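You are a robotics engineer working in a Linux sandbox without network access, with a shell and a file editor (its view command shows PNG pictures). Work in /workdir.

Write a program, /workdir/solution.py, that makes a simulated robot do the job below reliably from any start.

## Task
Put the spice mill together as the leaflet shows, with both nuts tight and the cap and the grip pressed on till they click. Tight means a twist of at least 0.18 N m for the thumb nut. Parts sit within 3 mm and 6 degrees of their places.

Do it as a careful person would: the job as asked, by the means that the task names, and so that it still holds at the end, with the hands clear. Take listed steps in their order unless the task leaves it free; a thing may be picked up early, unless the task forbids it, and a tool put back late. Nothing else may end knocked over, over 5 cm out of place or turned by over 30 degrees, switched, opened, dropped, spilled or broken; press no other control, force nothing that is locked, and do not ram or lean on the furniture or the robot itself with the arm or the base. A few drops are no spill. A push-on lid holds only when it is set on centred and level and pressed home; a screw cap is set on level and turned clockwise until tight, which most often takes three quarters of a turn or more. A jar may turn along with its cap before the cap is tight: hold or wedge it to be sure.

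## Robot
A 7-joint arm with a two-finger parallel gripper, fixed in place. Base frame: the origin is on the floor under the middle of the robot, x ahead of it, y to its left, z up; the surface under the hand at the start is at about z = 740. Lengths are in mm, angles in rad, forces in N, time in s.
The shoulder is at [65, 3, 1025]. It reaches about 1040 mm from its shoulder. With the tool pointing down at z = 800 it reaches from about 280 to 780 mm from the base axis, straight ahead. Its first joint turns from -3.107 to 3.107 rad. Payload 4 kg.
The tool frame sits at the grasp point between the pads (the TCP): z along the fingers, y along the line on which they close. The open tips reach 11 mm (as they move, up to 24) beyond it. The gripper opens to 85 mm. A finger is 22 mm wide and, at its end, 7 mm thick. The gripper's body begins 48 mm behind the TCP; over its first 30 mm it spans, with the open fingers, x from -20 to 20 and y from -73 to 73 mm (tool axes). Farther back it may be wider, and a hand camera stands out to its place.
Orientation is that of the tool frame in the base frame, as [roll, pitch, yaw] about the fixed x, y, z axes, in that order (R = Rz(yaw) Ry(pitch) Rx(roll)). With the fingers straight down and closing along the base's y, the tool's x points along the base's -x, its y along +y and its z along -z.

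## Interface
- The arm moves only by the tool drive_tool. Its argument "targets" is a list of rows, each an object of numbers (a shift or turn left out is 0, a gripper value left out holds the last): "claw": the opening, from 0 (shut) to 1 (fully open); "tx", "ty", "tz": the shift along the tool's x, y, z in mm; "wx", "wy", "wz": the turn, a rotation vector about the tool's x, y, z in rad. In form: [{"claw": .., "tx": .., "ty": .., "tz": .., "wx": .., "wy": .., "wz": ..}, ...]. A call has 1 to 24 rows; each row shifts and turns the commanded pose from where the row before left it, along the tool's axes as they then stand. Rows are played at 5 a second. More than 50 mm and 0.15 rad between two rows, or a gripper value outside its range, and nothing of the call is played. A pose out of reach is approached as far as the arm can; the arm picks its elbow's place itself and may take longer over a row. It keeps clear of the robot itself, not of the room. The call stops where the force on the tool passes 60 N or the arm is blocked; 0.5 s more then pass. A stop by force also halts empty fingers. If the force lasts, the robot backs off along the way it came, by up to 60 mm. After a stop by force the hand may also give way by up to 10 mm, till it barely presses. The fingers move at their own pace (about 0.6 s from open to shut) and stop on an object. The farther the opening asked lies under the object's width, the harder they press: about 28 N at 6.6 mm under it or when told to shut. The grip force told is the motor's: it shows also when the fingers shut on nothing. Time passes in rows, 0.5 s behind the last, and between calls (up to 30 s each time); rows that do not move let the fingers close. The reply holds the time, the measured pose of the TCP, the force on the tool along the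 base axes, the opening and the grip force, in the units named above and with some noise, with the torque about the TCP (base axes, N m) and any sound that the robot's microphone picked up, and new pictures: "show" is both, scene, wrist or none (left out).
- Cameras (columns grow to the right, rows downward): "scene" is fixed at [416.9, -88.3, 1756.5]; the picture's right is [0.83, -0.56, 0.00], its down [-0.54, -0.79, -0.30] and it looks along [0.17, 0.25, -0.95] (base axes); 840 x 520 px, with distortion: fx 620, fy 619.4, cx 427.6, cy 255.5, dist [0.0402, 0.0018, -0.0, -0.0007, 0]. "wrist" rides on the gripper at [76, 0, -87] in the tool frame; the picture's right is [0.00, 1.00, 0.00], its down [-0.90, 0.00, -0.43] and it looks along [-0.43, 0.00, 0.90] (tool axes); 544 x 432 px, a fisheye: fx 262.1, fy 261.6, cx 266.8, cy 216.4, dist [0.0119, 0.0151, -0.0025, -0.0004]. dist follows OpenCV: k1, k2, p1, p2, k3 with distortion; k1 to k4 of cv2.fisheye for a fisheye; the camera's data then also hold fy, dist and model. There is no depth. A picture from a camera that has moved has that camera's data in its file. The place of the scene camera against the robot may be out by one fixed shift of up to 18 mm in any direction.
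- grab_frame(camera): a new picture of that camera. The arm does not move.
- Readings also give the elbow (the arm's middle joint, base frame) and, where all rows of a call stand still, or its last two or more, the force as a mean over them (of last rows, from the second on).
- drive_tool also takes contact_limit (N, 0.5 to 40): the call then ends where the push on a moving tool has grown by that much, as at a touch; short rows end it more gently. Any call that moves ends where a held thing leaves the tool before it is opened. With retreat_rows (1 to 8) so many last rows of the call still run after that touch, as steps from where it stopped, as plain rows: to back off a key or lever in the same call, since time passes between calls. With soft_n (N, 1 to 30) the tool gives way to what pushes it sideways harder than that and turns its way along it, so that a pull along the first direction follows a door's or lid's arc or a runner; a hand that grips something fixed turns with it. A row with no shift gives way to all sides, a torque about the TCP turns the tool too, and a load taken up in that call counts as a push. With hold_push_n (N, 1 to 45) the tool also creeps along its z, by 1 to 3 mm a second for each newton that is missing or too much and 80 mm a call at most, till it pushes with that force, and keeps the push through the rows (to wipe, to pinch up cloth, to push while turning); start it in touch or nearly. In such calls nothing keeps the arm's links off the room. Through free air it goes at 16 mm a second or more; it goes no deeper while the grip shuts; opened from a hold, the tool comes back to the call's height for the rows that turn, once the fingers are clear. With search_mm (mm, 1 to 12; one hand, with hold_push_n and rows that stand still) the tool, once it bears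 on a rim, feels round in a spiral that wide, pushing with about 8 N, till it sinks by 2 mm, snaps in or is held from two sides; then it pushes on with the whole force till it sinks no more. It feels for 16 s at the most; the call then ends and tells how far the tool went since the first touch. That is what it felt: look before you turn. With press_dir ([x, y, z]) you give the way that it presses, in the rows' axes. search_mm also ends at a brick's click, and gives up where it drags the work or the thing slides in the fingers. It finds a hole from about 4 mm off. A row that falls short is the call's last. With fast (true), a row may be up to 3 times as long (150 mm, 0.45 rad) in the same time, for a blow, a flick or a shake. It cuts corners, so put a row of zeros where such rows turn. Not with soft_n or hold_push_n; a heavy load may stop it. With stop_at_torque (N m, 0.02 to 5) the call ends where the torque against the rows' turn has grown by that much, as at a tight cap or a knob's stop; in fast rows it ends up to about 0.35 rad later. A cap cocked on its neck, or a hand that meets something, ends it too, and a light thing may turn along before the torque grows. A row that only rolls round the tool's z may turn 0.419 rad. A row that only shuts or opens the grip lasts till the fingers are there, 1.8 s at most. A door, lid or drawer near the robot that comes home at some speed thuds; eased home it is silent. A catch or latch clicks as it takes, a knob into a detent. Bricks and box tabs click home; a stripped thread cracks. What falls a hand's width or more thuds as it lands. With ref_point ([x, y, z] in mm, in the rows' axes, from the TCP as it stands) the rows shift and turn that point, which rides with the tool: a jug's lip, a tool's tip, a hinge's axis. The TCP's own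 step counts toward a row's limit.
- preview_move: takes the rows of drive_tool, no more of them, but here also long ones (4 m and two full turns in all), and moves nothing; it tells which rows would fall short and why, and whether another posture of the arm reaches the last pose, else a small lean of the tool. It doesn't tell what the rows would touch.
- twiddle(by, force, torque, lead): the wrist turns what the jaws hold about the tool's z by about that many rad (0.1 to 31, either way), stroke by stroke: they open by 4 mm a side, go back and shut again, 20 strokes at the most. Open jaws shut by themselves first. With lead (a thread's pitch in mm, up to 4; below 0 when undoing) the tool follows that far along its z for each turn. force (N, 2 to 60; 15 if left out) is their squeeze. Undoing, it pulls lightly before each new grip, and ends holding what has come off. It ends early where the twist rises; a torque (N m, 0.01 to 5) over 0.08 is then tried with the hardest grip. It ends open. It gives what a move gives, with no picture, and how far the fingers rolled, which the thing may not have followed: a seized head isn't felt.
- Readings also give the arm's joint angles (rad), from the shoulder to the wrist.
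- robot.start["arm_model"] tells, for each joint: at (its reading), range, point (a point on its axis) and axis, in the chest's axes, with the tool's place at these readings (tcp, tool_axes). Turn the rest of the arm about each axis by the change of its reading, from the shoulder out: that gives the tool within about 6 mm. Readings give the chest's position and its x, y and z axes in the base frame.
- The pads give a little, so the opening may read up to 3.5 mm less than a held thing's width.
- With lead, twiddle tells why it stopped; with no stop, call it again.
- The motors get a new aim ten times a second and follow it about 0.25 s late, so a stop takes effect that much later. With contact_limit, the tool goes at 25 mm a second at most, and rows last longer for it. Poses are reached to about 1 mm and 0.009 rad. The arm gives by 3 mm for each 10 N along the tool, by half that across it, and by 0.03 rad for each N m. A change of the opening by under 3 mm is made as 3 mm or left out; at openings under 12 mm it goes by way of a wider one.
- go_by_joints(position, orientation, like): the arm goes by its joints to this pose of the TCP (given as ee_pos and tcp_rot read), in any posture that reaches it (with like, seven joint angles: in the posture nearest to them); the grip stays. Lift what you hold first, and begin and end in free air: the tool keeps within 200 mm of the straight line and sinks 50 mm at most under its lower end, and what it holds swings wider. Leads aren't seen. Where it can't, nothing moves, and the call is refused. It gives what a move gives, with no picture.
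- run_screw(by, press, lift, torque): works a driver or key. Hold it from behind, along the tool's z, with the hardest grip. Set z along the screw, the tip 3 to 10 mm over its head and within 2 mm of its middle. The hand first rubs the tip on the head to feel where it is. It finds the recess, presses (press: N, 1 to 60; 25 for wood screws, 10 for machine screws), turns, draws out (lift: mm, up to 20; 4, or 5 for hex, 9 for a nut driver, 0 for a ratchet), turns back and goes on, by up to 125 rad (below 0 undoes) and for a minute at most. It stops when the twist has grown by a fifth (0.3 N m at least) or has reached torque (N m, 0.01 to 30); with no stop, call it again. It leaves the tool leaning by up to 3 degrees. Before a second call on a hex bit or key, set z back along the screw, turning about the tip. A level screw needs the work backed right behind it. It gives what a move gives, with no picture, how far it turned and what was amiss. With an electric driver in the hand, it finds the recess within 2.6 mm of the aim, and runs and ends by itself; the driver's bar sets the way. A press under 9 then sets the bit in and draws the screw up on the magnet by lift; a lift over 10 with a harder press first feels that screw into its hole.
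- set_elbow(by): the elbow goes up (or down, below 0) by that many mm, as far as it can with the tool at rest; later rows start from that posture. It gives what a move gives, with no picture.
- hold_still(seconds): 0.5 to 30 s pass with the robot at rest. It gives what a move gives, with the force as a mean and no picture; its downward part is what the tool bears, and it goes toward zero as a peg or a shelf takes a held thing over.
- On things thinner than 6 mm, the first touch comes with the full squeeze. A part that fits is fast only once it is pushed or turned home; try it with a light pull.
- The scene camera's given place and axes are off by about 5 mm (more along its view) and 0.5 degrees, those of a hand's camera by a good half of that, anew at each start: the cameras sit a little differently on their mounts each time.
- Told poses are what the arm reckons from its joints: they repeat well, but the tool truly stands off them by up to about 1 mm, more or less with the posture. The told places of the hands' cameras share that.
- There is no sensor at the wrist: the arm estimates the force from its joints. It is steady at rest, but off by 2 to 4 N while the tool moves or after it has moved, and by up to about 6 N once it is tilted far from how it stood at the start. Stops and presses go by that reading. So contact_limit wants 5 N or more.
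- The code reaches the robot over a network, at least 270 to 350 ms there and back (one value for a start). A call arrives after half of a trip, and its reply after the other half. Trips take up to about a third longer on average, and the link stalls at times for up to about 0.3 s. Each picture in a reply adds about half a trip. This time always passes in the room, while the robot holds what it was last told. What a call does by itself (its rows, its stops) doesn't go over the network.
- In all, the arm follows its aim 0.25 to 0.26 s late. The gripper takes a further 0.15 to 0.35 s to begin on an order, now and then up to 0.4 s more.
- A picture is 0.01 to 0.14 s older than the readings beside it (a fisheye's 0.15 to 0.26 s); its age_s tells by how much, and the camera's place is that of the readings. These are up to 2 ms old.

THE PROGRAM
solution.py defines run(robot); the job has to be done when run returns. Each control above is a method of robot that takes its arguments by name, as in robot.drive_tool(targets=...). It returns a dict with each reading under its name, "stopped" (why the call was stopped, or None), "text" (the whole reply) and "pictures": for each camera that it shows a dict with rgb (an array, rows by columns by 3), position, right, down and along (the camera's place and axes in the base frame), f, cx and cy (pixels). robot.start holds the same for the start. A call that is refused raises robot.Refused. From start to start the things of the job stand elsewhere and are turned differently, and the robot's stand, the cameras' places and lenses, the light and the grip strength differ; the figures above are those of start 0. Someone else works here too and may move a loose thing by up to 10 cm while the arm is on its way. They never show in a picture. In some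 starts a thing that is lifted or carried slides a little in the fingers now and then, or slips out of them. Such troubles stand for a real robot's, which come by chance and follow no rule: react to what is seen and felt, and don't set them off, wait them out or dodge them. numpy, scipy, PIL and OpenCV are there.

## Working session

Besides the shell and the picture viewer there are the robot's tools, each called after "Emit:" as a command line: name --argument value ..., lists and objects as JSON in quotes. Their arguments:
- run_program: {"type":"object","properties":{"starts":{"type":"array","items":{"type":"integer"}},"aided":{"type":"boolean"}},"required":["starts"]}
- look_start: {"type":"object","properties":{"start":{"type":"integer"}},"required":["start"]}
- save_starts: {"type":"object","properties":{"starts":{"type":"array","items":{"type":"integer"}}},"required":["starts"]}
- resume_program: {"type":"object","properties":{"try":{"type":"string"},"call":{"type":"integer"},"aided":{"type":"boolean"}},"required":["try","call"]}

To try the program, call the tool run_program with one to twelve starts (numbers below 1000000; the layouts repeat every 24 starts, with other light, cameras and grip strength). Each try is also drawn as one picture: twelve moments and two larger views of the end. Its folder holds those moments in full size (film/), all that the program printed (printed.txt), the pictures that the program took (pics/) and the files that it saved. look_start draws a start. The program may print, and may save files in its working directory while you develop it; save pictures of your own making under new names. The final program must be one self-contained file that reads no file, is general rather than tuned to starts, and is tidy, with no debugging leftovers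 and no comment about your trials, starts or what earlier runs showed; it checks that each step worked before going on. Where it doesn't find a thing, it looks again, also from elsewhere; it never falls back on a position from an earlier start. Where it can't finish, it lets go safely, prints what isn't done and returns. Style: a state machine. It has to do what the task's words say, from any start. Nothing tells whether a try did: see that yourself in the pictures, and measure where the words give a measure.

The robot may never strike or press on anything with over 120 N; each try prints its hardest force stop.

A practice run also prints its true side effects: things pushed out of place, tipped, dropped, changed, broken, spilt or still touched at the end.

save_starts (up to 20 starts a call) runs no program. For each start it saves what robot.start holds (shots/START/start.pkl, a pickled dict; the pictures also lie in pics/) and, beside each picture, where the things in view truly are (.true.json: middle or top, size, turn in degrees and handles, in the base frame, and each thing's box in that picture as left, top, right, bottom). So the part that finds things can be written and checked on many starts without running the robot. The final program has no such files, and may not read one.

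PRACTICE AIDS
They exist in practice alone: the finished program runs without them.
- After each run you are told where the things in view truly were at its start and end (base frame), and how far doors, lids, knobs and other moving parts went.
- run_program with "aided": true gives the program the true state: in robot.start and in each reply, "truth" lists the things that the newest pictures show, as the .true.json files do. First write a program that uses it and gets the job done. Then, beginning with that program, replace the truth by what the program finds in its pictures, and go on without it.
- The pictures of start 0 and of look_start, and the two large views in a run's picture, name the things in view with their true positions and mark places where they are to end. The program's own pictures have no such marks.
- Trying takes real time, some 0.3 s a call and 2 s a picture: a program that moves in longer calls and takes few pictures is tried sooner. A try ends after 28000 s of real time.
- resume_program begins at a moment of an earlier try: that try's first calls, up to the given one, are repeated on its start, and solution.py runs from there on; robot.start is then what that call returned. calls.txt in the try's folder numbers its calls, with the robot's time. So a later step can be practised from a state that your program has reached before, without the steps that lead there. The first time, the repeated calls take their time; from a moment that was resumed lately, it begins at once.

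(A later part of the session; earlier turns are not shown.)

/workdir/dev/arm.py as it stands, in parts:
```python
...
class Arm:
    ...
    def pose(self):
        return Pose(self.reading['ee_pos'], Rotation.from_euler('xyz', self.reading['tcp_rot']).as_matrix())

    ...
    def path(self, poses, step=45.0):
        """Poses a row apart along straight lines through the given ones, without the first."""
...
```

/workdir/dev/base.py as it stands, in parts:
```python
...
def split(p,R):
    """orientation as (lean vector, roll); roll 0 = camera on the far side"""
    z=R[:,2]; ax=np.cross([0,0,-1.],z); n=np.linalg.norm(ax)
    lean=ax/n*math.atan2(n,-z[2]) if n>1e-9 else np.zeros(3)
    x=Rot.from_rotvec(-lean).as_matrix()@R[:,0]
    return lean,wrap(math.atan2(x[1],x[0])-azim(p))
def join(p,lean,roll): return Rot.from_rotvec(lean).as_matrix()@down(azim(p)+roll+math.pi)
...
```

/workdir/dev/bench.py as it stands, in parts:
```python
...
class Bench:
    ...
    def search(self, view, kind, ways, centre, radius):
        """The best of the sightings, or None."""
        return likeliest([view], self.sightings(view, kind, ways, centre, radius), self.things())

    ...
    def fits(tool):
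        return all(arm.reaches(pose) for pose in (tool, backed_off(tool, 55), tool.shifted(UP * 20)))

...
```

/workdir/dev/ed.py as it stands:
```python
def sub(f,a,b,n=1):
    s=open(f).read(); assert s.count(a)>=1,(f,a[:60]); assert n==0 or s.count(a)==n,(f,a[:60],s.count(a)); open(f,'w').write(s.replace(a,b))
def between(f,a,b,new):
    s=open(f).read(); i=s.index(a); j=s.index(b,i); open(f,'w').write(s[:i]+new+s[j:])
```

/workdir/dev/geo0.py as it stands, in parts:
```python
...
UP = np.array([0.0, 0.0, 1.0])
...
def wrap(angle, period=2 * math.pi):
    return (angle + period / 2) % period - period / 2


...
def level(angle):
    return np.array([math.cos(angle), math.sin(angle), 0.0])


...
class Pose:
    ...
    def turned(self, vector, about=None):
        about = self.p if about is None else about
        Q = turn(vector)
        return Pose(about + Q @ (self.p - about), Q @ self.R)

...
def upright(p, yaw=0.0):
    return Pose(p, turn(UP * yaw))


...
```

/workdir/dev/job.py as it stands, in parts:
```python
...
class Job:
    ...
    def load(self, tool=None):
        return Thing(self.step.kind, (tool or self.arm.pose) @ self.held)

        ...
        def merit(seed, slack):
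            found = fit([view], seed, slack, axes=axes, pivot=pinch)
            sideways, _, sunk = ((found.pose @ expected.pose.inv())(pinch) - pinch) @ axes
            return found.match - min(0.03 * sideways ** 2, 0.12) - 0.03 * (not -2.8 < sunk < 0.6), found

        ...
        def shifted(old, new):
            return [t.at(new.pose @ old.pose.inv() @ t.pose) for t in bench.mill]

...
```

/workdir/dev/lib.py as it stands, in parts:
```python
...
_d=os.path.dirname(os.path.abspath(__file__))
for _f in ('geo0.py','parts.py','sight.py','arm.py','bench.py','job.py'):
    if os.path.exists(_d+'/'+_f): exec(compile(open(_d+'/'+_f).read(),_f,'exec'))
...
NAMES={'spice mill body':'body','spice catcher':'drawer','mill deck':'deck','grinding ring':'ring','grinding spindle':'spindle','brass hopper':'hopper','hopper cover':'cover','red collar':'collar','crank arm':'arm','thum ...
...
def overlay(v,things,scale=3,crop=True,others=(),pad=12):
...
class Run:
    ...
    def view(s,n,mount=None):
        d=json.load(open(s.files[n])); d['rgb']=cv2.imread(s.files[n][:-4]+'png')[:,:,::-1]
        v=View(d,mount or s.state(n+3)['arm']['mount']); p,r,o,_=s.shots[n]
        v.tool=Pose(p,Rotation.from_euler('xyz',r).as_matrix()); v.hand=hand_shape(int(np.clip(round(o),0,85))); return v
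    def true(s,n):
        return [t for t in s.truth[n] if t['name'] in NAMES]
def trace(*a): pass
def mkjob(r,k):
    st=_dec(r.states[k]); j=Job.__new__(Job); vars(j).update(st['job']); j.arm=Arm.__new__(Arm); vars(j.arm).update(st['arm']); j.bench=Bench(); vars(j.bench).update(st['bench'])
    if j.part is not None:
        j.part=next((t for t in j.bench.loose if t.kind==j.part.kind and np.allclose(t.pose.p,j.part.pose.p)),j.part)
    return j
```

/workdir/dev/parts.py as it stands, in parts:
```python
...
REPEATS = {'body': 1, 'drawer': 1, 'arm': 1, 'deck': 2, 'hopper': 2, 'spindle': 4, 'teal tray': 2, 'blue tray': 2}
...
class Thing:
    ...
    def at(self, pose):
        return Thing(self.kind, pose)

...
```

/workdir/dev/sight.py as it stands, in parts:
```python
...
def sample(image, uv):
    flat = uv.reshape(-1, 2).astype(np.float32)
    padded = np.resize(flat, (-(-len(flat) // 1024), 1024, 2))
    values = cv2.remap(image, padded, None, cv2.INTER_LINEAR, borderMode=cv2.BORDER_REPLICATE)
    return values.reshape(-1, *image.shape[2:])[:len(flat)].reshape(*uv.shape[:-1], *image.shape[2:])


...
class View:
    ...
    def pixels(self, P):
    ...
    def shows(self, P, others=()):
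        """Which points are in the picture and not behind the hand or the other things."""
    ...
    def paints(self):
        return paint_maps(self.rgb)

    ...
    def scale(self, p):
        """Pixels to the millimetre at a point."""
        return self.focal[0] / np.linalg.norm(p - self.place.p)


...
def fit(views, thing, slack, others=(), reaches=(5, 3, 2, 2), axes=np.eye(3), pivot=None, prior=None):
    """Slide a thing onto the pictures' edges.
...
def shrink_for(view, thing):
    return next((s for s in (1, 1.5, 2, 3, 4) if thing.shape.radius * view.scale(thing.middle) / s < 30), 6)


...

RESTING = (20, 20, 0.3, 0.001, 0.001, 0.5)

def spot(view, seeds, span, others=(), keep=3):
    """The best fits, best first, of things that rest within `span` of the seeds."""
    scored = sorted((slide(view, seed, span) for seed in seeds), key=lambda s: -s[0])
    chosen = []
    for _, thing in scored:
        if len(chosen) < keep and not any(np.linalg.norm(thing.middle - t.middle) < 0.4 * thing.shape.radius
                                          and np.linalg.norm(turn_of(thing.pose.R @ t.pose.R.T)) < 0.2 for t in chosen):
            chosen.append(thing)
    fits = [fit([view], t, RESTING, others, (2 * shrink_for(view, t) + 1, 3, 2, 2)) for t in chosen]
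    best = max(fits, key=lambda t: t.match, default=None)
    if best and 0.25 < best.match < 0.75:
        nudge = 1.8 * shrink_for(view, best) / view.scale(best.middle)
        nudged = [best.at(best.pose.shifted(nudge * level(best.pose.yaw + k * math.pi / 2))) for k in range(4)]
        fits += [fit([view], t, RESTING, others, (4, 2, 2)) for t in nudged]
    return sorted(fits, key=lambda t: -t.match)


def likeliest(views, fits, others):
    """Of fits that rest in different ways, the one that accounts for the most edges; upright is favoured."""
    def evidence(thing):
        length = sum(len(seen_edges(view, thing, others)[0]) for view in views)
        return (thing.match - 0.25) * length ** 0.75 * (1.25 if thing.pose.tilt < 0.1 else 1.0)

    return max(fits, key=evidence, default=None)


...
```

View /workdir/dev/m1.png

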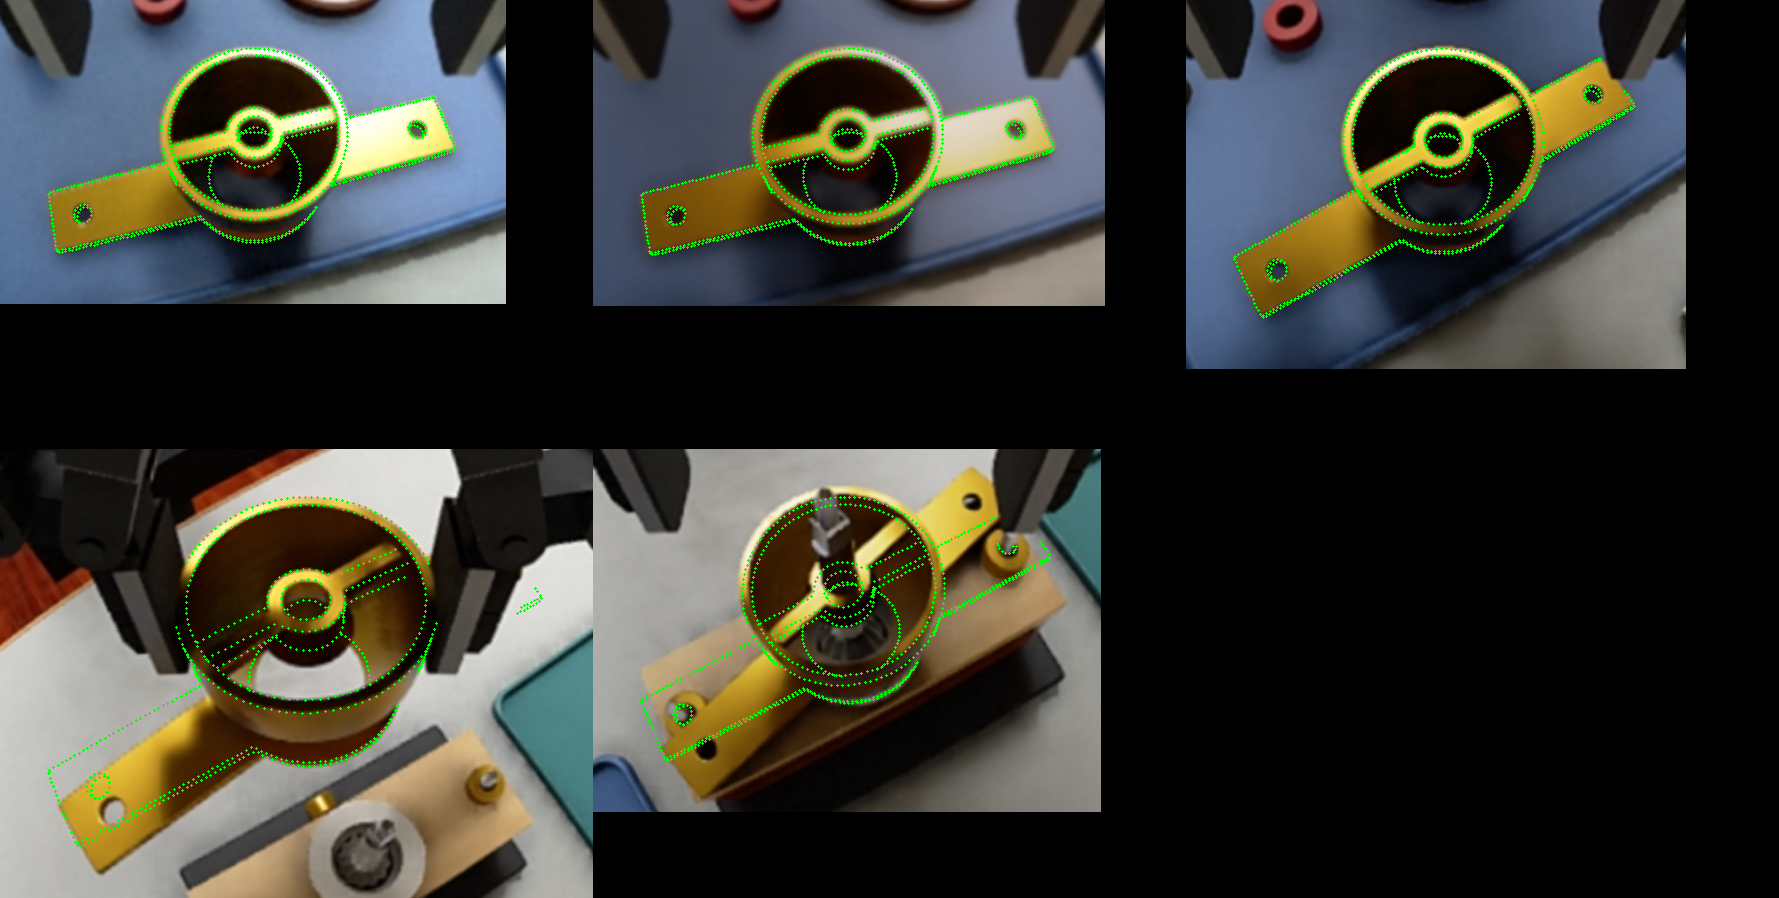

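```bash
cd /workdir/dev && cat > st2.py <<'E'
import glob,re,sys,collections
out=collections.defaultdict(list)
for pre in sys.argv[1:]:
  for f in sorted(glob.glob('../runs/%s*/trace.txt'%pre)):
    cur=None
    log={int(l[1:l.index(']')]):l for l in open(f.replace('trace.txt','calls.log'))}
    for l in open(f):
        m=re.search(r'== (\w+) (.*?) t=',l)
        if m: cur=m.group(2); continue
        m=re.match(r'\[(\d+)\] in (\S+) (\[.*?\])',l)
        if m: last=m.group(3)
        m=re.match(r'\[(\d+)\] search the tool went since the first touch: (\[.*?\])(.*)(\[.*?\])',l)
        if m:
            n=int(m.group(1)); t=[float(re.search(r'time_s: (\S+)',log[k]).group(1)) for k in (n-1,n)]
            out[cur].append(re.sub(' +',' ','%s %s went %s %s -> %s %.0fs'%(f.split('/')[2].replace('_start','_'),last,m.group(2),m.group(3)[20:34],m.group(4),t[1]-t[0])))
for k,v in out.items():
    if k=='spice catcher': continue
    print(k); print('\n'.join('  '+x for x in v))
E
python st2.py 015 017 019
```

```text
spindle cap
  015_1 [ 0. 2.39 176.47] went [-1.4, -1.8, -8.0] it sank and b -> [ 0.4 0.14 168.27] 5s
  015_2 [ -0.28 0.59 175.02] went [-1.8, -3.2, -8.0] it sank and b -> [ 2.52 -0.94 167.03] 7s
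  015_4 [ 0.26 1.09 175.47] went [-1.7, 2.7, -7.7] it sank and b -> [ -2.04 -0.96 167.57] 6s
  015_6 [ 0.02 1.41 174.93] went [-2.5, -1.7, -8.1] it sank and b -> [ 1.54 -1.76 166.72] 5s
  015_8 [ -0.57 -0.17 175.95] went [-1.4, -4.4, -7.9] it sank and b -> [ 3.23 -1.91 167.65] 7s
  019_36 [ -0.89 0.28 176.11] went [0.0, -2.8, -7.9] it sank and b -> [ 1.95 0.06 168.21] 5s
  019_38 [ -0.3 1.15 174.92] went [-2.0, -1.9, -7.6] it sank and b -> [ 1.24 -0.56 167.02] 4s
  019_41 [ 0.21 2.62 175.5 ] went [-1.8, -1.5, -9.3] pped in row 3: -> [ 1.42 0.33 166.22] 5s
spindle
  015_5 [ 1.02 -0.47 67.79] went [2.1, 2.9, -11.8] it sank and b -> [-0.43 0.93 56.03] 7s
  015_6 [ 0.09 1.02 67.88] went [-2.7, 0.7, -12.0] it sank and b -> [ 0.73 -0.39 55.91] 5s
  015_8 [ 0.47 0.31 67.54] went [-4.2, -1.2, -12.0] it sank and b -> [ 1.64 -2.11 55.58] 8s
  017_20 [-0.64 -0.21 68.16] went [-3.8, -2.5, -8.4] it sank and b -> [ 1.87 -4.2 59.85] 10s
  019_34 [-0.53 0.69 67.39] went [-2.3, 1.8, -12.1] it sank and b -> [-0.61 -1.17 55.31] 5s
  019_36 [ 0.21 1.18 67.72] went [-3.5, 0.6, -12.2] it sank and b -> [ 0.78 -1.77 55.44] 8s
  019_37 [-0.14 0.97 64.43] went [-3.7, -1.5, -12.2] it sank and b -> [ 1.12 -1.18 52.05] 8s
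  019_38 [-0.39 0.56 67.55] went [-1.5, -1.7, -12.1] it sank and b -> [ 0.64 -1.2 55.06] 5s
  019_40 [-0.21 -0. 67.49] went [-4.6, -0.8, -1.0] -> [ 0.58 -4.28 55.1 ] 18s
  019_41 [ 0.22 -0.53 67.81] went [-3.2, -1.6, -12.0] it sank and b -> [ 1.74 -1.95 56.01] 5s
red collar
  015_7 [ -0.53 -0.9 163.51] went [-2.7, 1.2, -0.4] -> [ -0.97 -3.5 144.99] 20s
  015_8 [ 0.71 0.72 163.73] went [-2.3, -1.6, -18.3] it sank and b -> [ 1.76 -1.73 145.22] 6s
deck
  017_11 [ 0.4 0.53 104.32] went [-2.5, -0.4, -33.4] it sank and b -> [ 1.13 -1.2 70.68] 6s
  019_35 [ 0.27 1.33 103.46] went [-3.8, -0.1, -0.7] -> [ 1.28 -2.99 69.01] 20s
  019_40 [ -0.06 -0.44 102.71] went [0.1, 0.7, -32.9] it sank and b -> [-0.62 -0.04 69.77] 5s
first thumb nut
  017_11 [-67.71 0.37 100.92] went [1.5, -3.1, -2.9] it sank and b -> [-66.32 2.13 98.1 ] 11s
  017_11 [-67.71 0.37 100.92] went [0.0, 0.6, 0.0] -> [-66.64 1.66 98.11] 18s
  017_11 [-67.71 0.37 100.92] went [-1.1, -0.3, 0.2] it sank and b -> [-66.44 1.68 98.51] 6s
  017_11 [-68.14 -0.88 102.76] went [-1.0, -0.3, 0.2] it sank and b -> [-68.09 -1.24 102.76] 6s
  017_11 [-68.14 -0.88 102.76] went [-1.0, 0.0, 0.2] it sank and b -> [-68.14 -1.19 102.6 ] 7s
  017_11 [-68.14 -0.88 102.76] went [-1.0, 0.2, 0.1] it sank and b -> [-68.27 -1.4 102.85] 7s
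  017_11 [-68.31 -1. 102.33] went [-1.4, 0.0, 0.2] it sank and b -> [-67.86 -0.85 102.4 ] 7s
  017_11 [-68.31 -1. 102.33] went [-0.9, 0.3, 0.2] it sank and b -> [-68.07 -0.82 102.21] 7s
  017_11 [-68.31 -1. 102.33] went [-0.5, 0.6, 0.1] it sank and b -> [-68.71 -0.59 102.75] 7s
  017_11 [-67.64 -0.85 102.51] went [-1.1, -0.2, 0.1] it sank and b -> [-67.31 -1.13 102.51] 7s
  017_11 [-67.64 -0.85 102.51] went [-1.4, 0.2, 0.2] it sank and b -> [-67.57 -1.9 102.81] 7s
  017_11 [-67.64 -0.85 102.51] went [-1.0, 0.4, 0.1] it sank and b -> [-67.69 -1.97 102.31] 7s
  017_11 [-67.84 -0.88 102.4 ] went [-1.3, -0.2, 0.1] it sank and b -> [-67.36 -1.38 102.39] 7s
  017_11 [-67.84 -0.88 102.4 ] went [-1.0, 0.1, 0.1] it sank and b -> [-67.42 -2.2 102.29] 8s
  017_11 [-67.84 -0.88 102.4 ] went [-1.0, 0.1, 0.1] it sank and b -> [-67.72 -2.03 102.4 ] 7s
  017_11 [-67.46 -1.31 103.19] went [-0.1, 0.1, 0.0] it sank and b -> [-68.05 -0.57 103.28] 9s
  017_11 [-67.46 -1.31 103.19] went [-1.2, -0.3, 0.2] it sank and b -> [-67.48 -0.27 103.58] 7s
  017_11 [-67.46 -1.31 103.19] went [0.5, 0.5, -0.1] -> [-68.72 -0.34 102.98] 18s
  017_13 [-67.85 -0.29 101.87] went [-0.9, -0.4, 0.1] it sank and b -> [-67.91 -0.64 102.06] 7s
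  017_13 [-67.85 -0.29 101.87] went [0.0, 0.4, 0.0] -> [-68.55 -0.47 102.06] 18s
  017_13 [-67.85 -0.29 101.87] went [-1.0, 0.1, 0.0] -> [-68.64 -2.08 101.88] 18s
  017_13 [-68.4 -0.76 101.83] went [-3.3, 1.0, 0.1] -> [-69.1 -3.87 101.82] 18s
  017_13 [-68.4 -0.76 101.83] went [0.6, 0.3, 0.1] it sank and b -> [-69.45 -3.44 101.78] 8s
  017_13 [-68.4 -0.76 101.83] went [-1.1, -0.8, 0.1] it sank and b -> [-68.81 -3.84 101.62] 7s
  017_13 [-68.05 -0.83 102.75] went [-3.2, 0.0, -0.6] -> [-68.7 -3.68 101.94] 18s
  017_13 [-68.05 -0.83 102.75] went [-1.6, 0.2, -0.5] -> [-69.26 -6.13 101.53] 18s
  017_13 [-68.05 -0.83 102.75] went [-1.5, -0.5, -0.7] -> [-69.21 -8.32 100.75] 18s
  017_16 [-67.98 -0.19 100.43] went [-0.5, 0.1, -0.4] -> [-67.86 -0.3 100.11] 18s
  017_16 [-67.98 -0.19 100.43] went [-2.4, 0.5, -0.5] -> [-68.34 -2.74 99.6 ] 18s
  017_16 [-67.98 -0.19 100.43] went [-2.4, 1.2, -0.5] -> [-69.35 -7.16 98.95] 18s
  017_16 [-69.43 0.36 97.91] went [11.7, -1.8, -4.2] the hardest at -> [-66.65 12.69 93.32] 18s
  017_16 [-69.43 0.36 97.91] went [3.3, 1.2, -12.2] the hardest at -> [-66.34 15.83 81.01] 7s
  017_16 [-69.43 0.36 97.91] went [8.5, 2.8, -0.7] the hardest at -> [-73.28 24.47 79.72] 9s
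  017_20 [-67.85 -0.37 101.96] went [-0.8, -0.5, 0.1] it sank and b -> [-67.43 -0.25 102.16] 7s
  017_20 [-67.85 -0.37 101.96] went [-0.5, 0.5, 0.0] it sank and b -> [-67.94 -0.54 101.87] 10s
  017_20 [-67.85 -0.37 101.96] went [-0.3, -0.5, 0.0] -> [-67.68 -0.35 101.77] 18s
  017_20 [-67.76 -0.95 101.92] went [-0.8, -0.6, 0.2] it sank and b -> [-67.57 -1.24 101.99] 7s
  017_20 [-67.76 -0.95 101.92] went [-2.7, 0.8, -0.1] -> [-68.36 -4.03 101.61] 18s
  017_20 [-67.76 -0.95 101.92] went [-0.7, 0.7, 0.1] it sank and b -> [-68.21 -3.59 101.49] 7s
  017_20 [-67.57 -0.49 102.84] went [-1.1, -0.3, 0.2] it sank and b -> [-67.58 -0.87 102.94] 7s
  017_20 [-67.57 -0.49 102.84] went [-1.3, 0.0, 0.2] it sank and b -> [-67.84 -1.03 102.85] 7s
  017_20 [-67.57 -0.49 102.84] went [-1.2, -0.5, 0.1] it sank and b -> [-68.03 -1.79 102.57] 6s
  017_20 [-67.93 -0.91 102.48] went [-0.9, -0.7, 0.1] it sank and b -> [-67.62 -0.96 102.66] 8s
  017_20 [-67.93 -0.91 102.48] went [-0.9, 0.4, 0.2] it sank and b -> [-68.02 -0.99 102.65] 8s
  017_20 [-67.93 -0.91 102.48] went [-1.0, -0.2, 0.2] it sank and b -> [-68.01 -1.09 102.28] 6s
  017_20 [-67.69 0.04 105.14] went [2.8, -2.5, -1.9] it sank and b -> [-67.97 2.35 103.34] 11s
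  017_20 [-67.69 0.04 105.14] went [-1.4, -0.5, 0.2] it sank and b -> [-67.66 1.87 103.05] 7s
  017_20 [-67.69 0.04 105.14] went [-0.9, -0.3, 0.2] it sank and b -> [-68.01 1.81 103.17] 7s
  017_20 [-67.84 -0.69 103.19] went [-1.0, -0.5, 0.2] it sank and b -> [-67.61 -0.91 103.4 ] 6s
  017_20 [-67.84 -0.69 103.19] went [-1.4, -0.1, 0.2] it sank and b -> [-67.83 -1.25 103.32] 7s
  017_20 [-67.84 -0.69 103.19] went [-1.6, -0.4, 0.2] it sank and b -> [-67.99 -1.98 103.05] 6s
  017_20 [-67.56 -0.36 102.9 ] went [-2.6, 0.8, -1.0] -> [-68.3 -2.49 102.1 ] 18s
  017_20 [-67.56 -0.36 102.9 ] went [-0.4, -0.1, -0.1] it sank and b -> [-68.48 -2.52 101.82] 7s
  017_20 [-67.56 -0.36 102.9 ] went [-4.1, 0.5, -1.3] -> [-69.59 -6.54 100.33] 18s
hopper
  019_40 [ 0.32 -0.61 104.71] went [-5.5, 2.2, -6.2] it sank and b -> [ 0.74 -6.77 98.46] 11s
  019_40 [ 0.73 -6.67 98.46] went [1.9, 1.5, -4.3] -> [-1.2 -4.67 93.96] 17s
```

```bash
cd /workdir/dev && grep -l "out of reach" ../runs/01[4-9]*/calls.log | tr '\n' ' '; cat >> lib.py <<'E'
@functools.lru_cache(None)
def layout(i):
    T={}
    for d in glob.glob(_d+'/../shots/*'):
        if int(d.split('/')[-1])%24==i%24:
            for f in glob.glob(d+'/pics/*.true.json'):
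                ts=[t for t in json.load(open(f))['things'] if t['name'] in NAMES]
                for k in set(t['name'] for t in ts):
                    got=[t for t in ts if t['name']==k]
                    if len(got)>len(T.get(NAMES[k],[])): T[NAMES[k]]=got
    return T
def runs(*pre):
    return [os.path.basename(d) for p in pre for d in sorted(glob.glob(_d+'/../runs/%s*'%p)) if os.path.exists(d+'/states.pkl')]
E
cat > t23.py <<'E'
from lib import *
for name in runs('015','017','019'):
    r=Run(name); ks=[k for k in r.states if k[1]=='LOCATE']
    if not ks: continue
    j=mkjob(r,ks[0]); T=layout(int(name.split('start')[1])); s=name
    for k,t in j.bench.trays.items():
        if k in T: s+=' | %s %s %.1f %.2f'%(k[0],np.round(t.middle-T[k][0]['centre'],0)[:2],math.degrees(wrap(t.pose.yaw-math.radians(T[k][0]['yaw']),math.pi)),t.match)
    print(s)
r=Run('019_start36'); j=mkjob(r,[k for k in r.states if k[1]=='LOCATE'][0])
cv2.imwrite('m1.png',np.hstack([overlay(r.view(4,j.arm.mount),[j.bench.trays['blue tray']],3),overlay(r.view(214,j.arm.mount),[j.bench.trays['blue tray']],3)][:1]))
E
python t23.py
```

```text
../runs/019_start34/calls.log ../runs/019_start37/calls.log 015_start1 | t [-1.  1.] -0.5 0.47
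015_start2 | t [1. 2.] -0.2 0.50
015_start4 | t [ 3. -2.] -0.6 0.47
015_start5 | t [0. 0.] 0.7 0.35
015_start6 | t [-3. -0.] 0.5 0.42 | b [ 1. -0.] 0.9 0.52
015_start7 | t [1. 2.] -0.4 0.60 | b [ 4. -0.] -0.7 0.41
015_start8 | t [3. 1.] 0.4 0.54 | b [ 3. -1.] 0.0 0.51
015_start9
017_start10 | t [ 1. -2.] 1.5 0.42 | b [4. 0.] 0.5 0.53
017_start11 | b [ 2. -0.] 0.1 0.44
017_start13 | t [ 2. -2.] -0.3 0.51 | b [ 0. -1.] 0.4 0.46
017_start16 | t [-1.  0.] 0.2 0.48
017_start17 | b [1. 2.] -0.7 0.51
017_start20 | b [2. 2.] 0.2 0.51
019_start34 | t [ 2. -1.] 0.6 0.50 | b [ 3. -3.] 0.4 0.47
019_start35 | b [ 0. -2.] -0.8 0.47
019_start36 | t [4. 1.] -0.7 0.38 | b [-5.  0.] 0.9 0.44
019_start37 | t [-1. -3.] -0.2 0.42 | b [ 2. -3.] -0.4 0.51
019_start38 | t [ 2. -3.] -0.2 0.38 | b [-3. -2.] -0.1 0.42
019_start40 | t [-1. -3.] 0.1 0.52
019_start41 | b [0. 2.] -0.2 0.49
```

View /workdir/dev/m1.png

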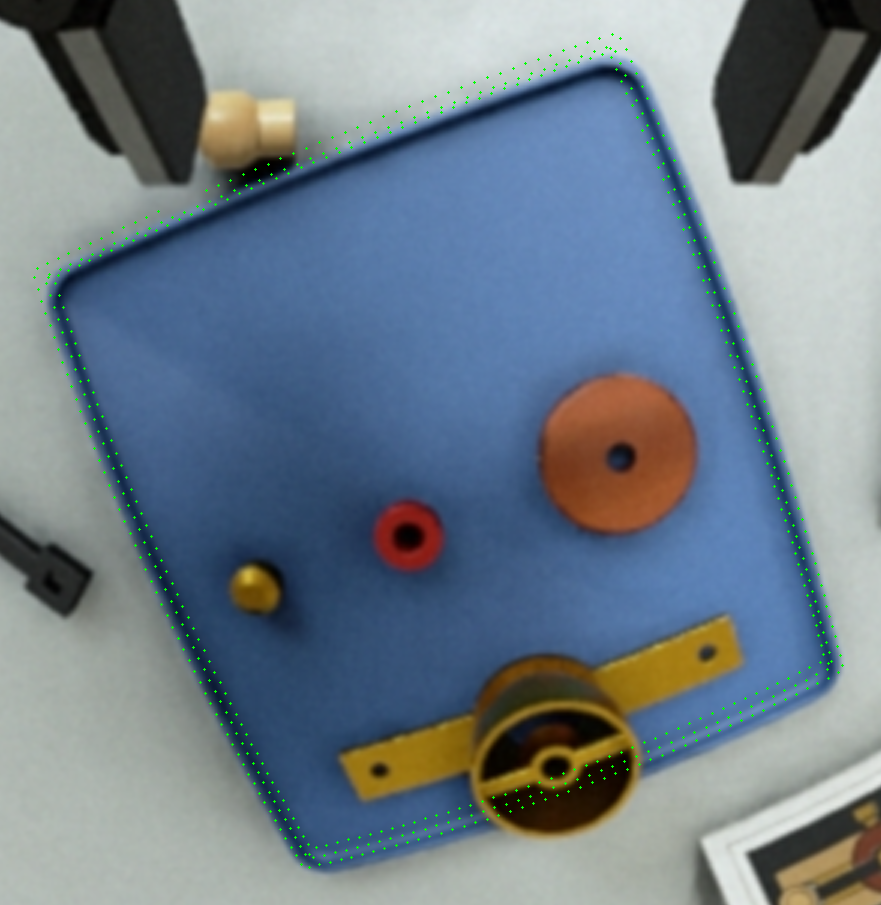

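```bash
cd /workdir/dev && cp sight.py sight_old.py && python - <<'E'
from ed import *
between('sight.py',"    best = max(fits, key=lambda t: t.match, default=None)\n    if best and 0.25","def likeliest",'''    best = max(fits, key=lambda t: t.match, default=None)
    if best and 0.25 < best.match < 0.75:
        nudge = 1.8 * shrink_for(view, best) / view.scale(best.middle)
        spins = [k * nudge / best.shape.radius for k in (-4, -2.5, -1, 1, 2.5, 4)] * (best.kind in REPEATS)

        def beside(thing):
            return ([thing.pose.shifted(nudge * level(thing.pose.yaw + k * math.pi / 2)) for k in range(4)]
                    + [thing.pose.turned(UP * a, thing.middle) for a in spins])

        fits.append(climb(best, beside, lambda pose: fit([view], best.at(pose), RESTING, others, (4, 2, 2))))
    return sorted(fits, key=lambda t: -t.match)


''')
sub('sight.py','''RESTING = (20''','''def climb(best, beside, refit, merit=lambda thing: thing.match, margin=0.0):
    """Fit anew from poses beside the best fit for as long as that betters it, since close edges trap a fit."""
    for _ in range(4):
        trial = max(map(refit, beside(best)), key=merit)
        gain = merit(trial) - merit(best)
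        if gain > margin:
            best = trial
        if gain < margin + 0.02:
            break
    return best


RESTING = (20''')
E
cat > t24.py <<'E'
from lib import *
for name in runs('015','017','019'):
    r=Run(name); ks=[k for k in r.states if k[1]=='LOCATE']
    if not ks: continue
    j=mkjob(r,ks[0]); T=layout(int(name.split('start')[1])); s=name
    V=[r.view(n,j.arm.mount) for n in sorted(r.files)[:3]]
    for k,t in j.bench.trays.items():
        v=min(V,key=lambda v:np.linalg.norm(v.place.p-t.middle))
        f=spot(v,[t],8,keep=1)[0]
        # outline
        P=np.array([[x,y,12] for x,y in [(s_*119.25,y) for s_ in (-1,1) for y in range(-120,121,4)]+[(x,s_*134.25) for s_ in (-1,1) for x in range(-108,109,4)]],float)
        N=np.sign(P)*(np.abs(P)>[119,134,99])
        m=v.paints[k.split()[0]]
        def cost(x):
            pose=upright([x[0],x[1],740],x[2]/130); a,b=pose(P-2*N),pose(P+2*N); ok=v.shows(a)&v.shows(b)
            return -np.sum((sample(m,v.pixels(a))-sample(m,v.pixels(b)))*ok)/len(P)
        from scipy.optimize import minimize
        x0=np.array([*t.pose.p[:2],t.pose.yaw*130]); o=minimize(cost,x0,method='Nelder-Mead',options=dict(initial_simplex=np.vstack([x0,x0+4*np.eye(3)]),xatol=0.1,fatol=1e-3))
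        if k in T:
            c=T[k][0]['centre']; dy=lambda a: math.degrees(wrap(a-math.radians(T[k][0]['yaw']),math.pi))
            s+=' | %s %s %.1f %.2f  outl %s %.1f %.2f'%(k[0],np.round(f.middle-c,0)[:2],dy(f.pose.yaw),f.match,np.round(o.x[:2]-c[:2]),dy(o.x[2]/130),-o.fun)
    print(s)
E
python t24.py
```

```text
015_start1 | t [1. 0.] 0.1 0.49  outl [-1. -2.] 0.2 0.97
015_start2 | t [1. 2.] -0.1 0.52  outl [-0.  1.] 0.3 0.96
015_start4 | t [ 1. -2.] -0.4 0.57  outl [-1. -2.] -0.3 0.96
015_start5 | t [ 2. -0.] 0.3 0.50  outl [1. 0.] 0.2 0.97
015_start6 | t [-3.  0.] 0.5 0.44  outl [-1. -0.] 0.6 0.98 | b [-3.  1.] 0.3 0.45  outl [-1.  1.] 0.4 0.91
015_start7 | t [2. 2.] -0.3 0.59  outl [-0.  0.] -0.2 0.86 | b [-4. -2.] 0.2 0.50  outl [0. 0.] 0.2 0.88
015_start8 | t [3. 1.] 0.5 0.54  outl [ 1. -0.] 0.5 0.99 | b [ 3. -2.] -0.0 0.50  outl [ 1. -1.] 0.1 0.88
015_start9
017_start10 | t [ 2. -1.] 1.0 0.51  outl [ 0. -0.] 0.5 0.93 | b [4. 1.] 0.2 0.54  outl [2. 1.] 0.1 0.92
017_start11 | b [2. 0.] 0.5 0.44  outl [0. 1.] 0.6 0.84
017_start13 | t [ 2. -2.] -0.3 0.50  outl [-1. -1.] -0.3 0.97 | b [ 0. -1.] 0.0 0.48  outl [-2. -0.] 0.0 0.87
017_start16 | t [-1.  0.] 0.2 0.53  outl [ 0. -0.] 0.3 0.98
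017_start17 | b [0. 9.] -0.3 0.43  outl [-0.  1.] -0.2 0.90
017_start20 | b [2. 1.] 0.3 0.51  outl [-1.  2.] 0.3 0.91
019_start34 | t [ 3. -1.] 0.5 0.49  outl [ 1. -1.] 0.6 0.89 | b [ 3. -3.] -0.0 0.48  outl [ 1. -1.] 0.0 0.91
019_start35 | b [ 2. -3.] -0.0 0.59  outl [ 1. -2.] 0.2 0.88
019_start36 | t [2. 2.] 0.3 0.51  outl [0. 1.] 0.6 0.99 | b [ 3. -0.] 0.5 0.56  outl [1. 1.] 0.1 0.89
019_start37 | t [-1. -3.] -0.3 0.43  outl [ 1. -2.] -0.4 0.97 | b [ 2. -3.] -0.1 0.57  outl [ 0. -1.] -0.1 0.89
019_start38 | t [-4. -0.] -0.2 0.41  outl [-1. -1.] -0.2 0.95 | b [-2. -2.] -0.1 0.40  outl [-1. -1.] -0.5 0.90
019_start40 | t [-1. -2.] 0.1 0.54  outl [ 1. -1.] 0.0 1.00
019_start41 | b [2. 2.] -0.2 0.54  outl [-1.  1.] -0.2 0.92
```

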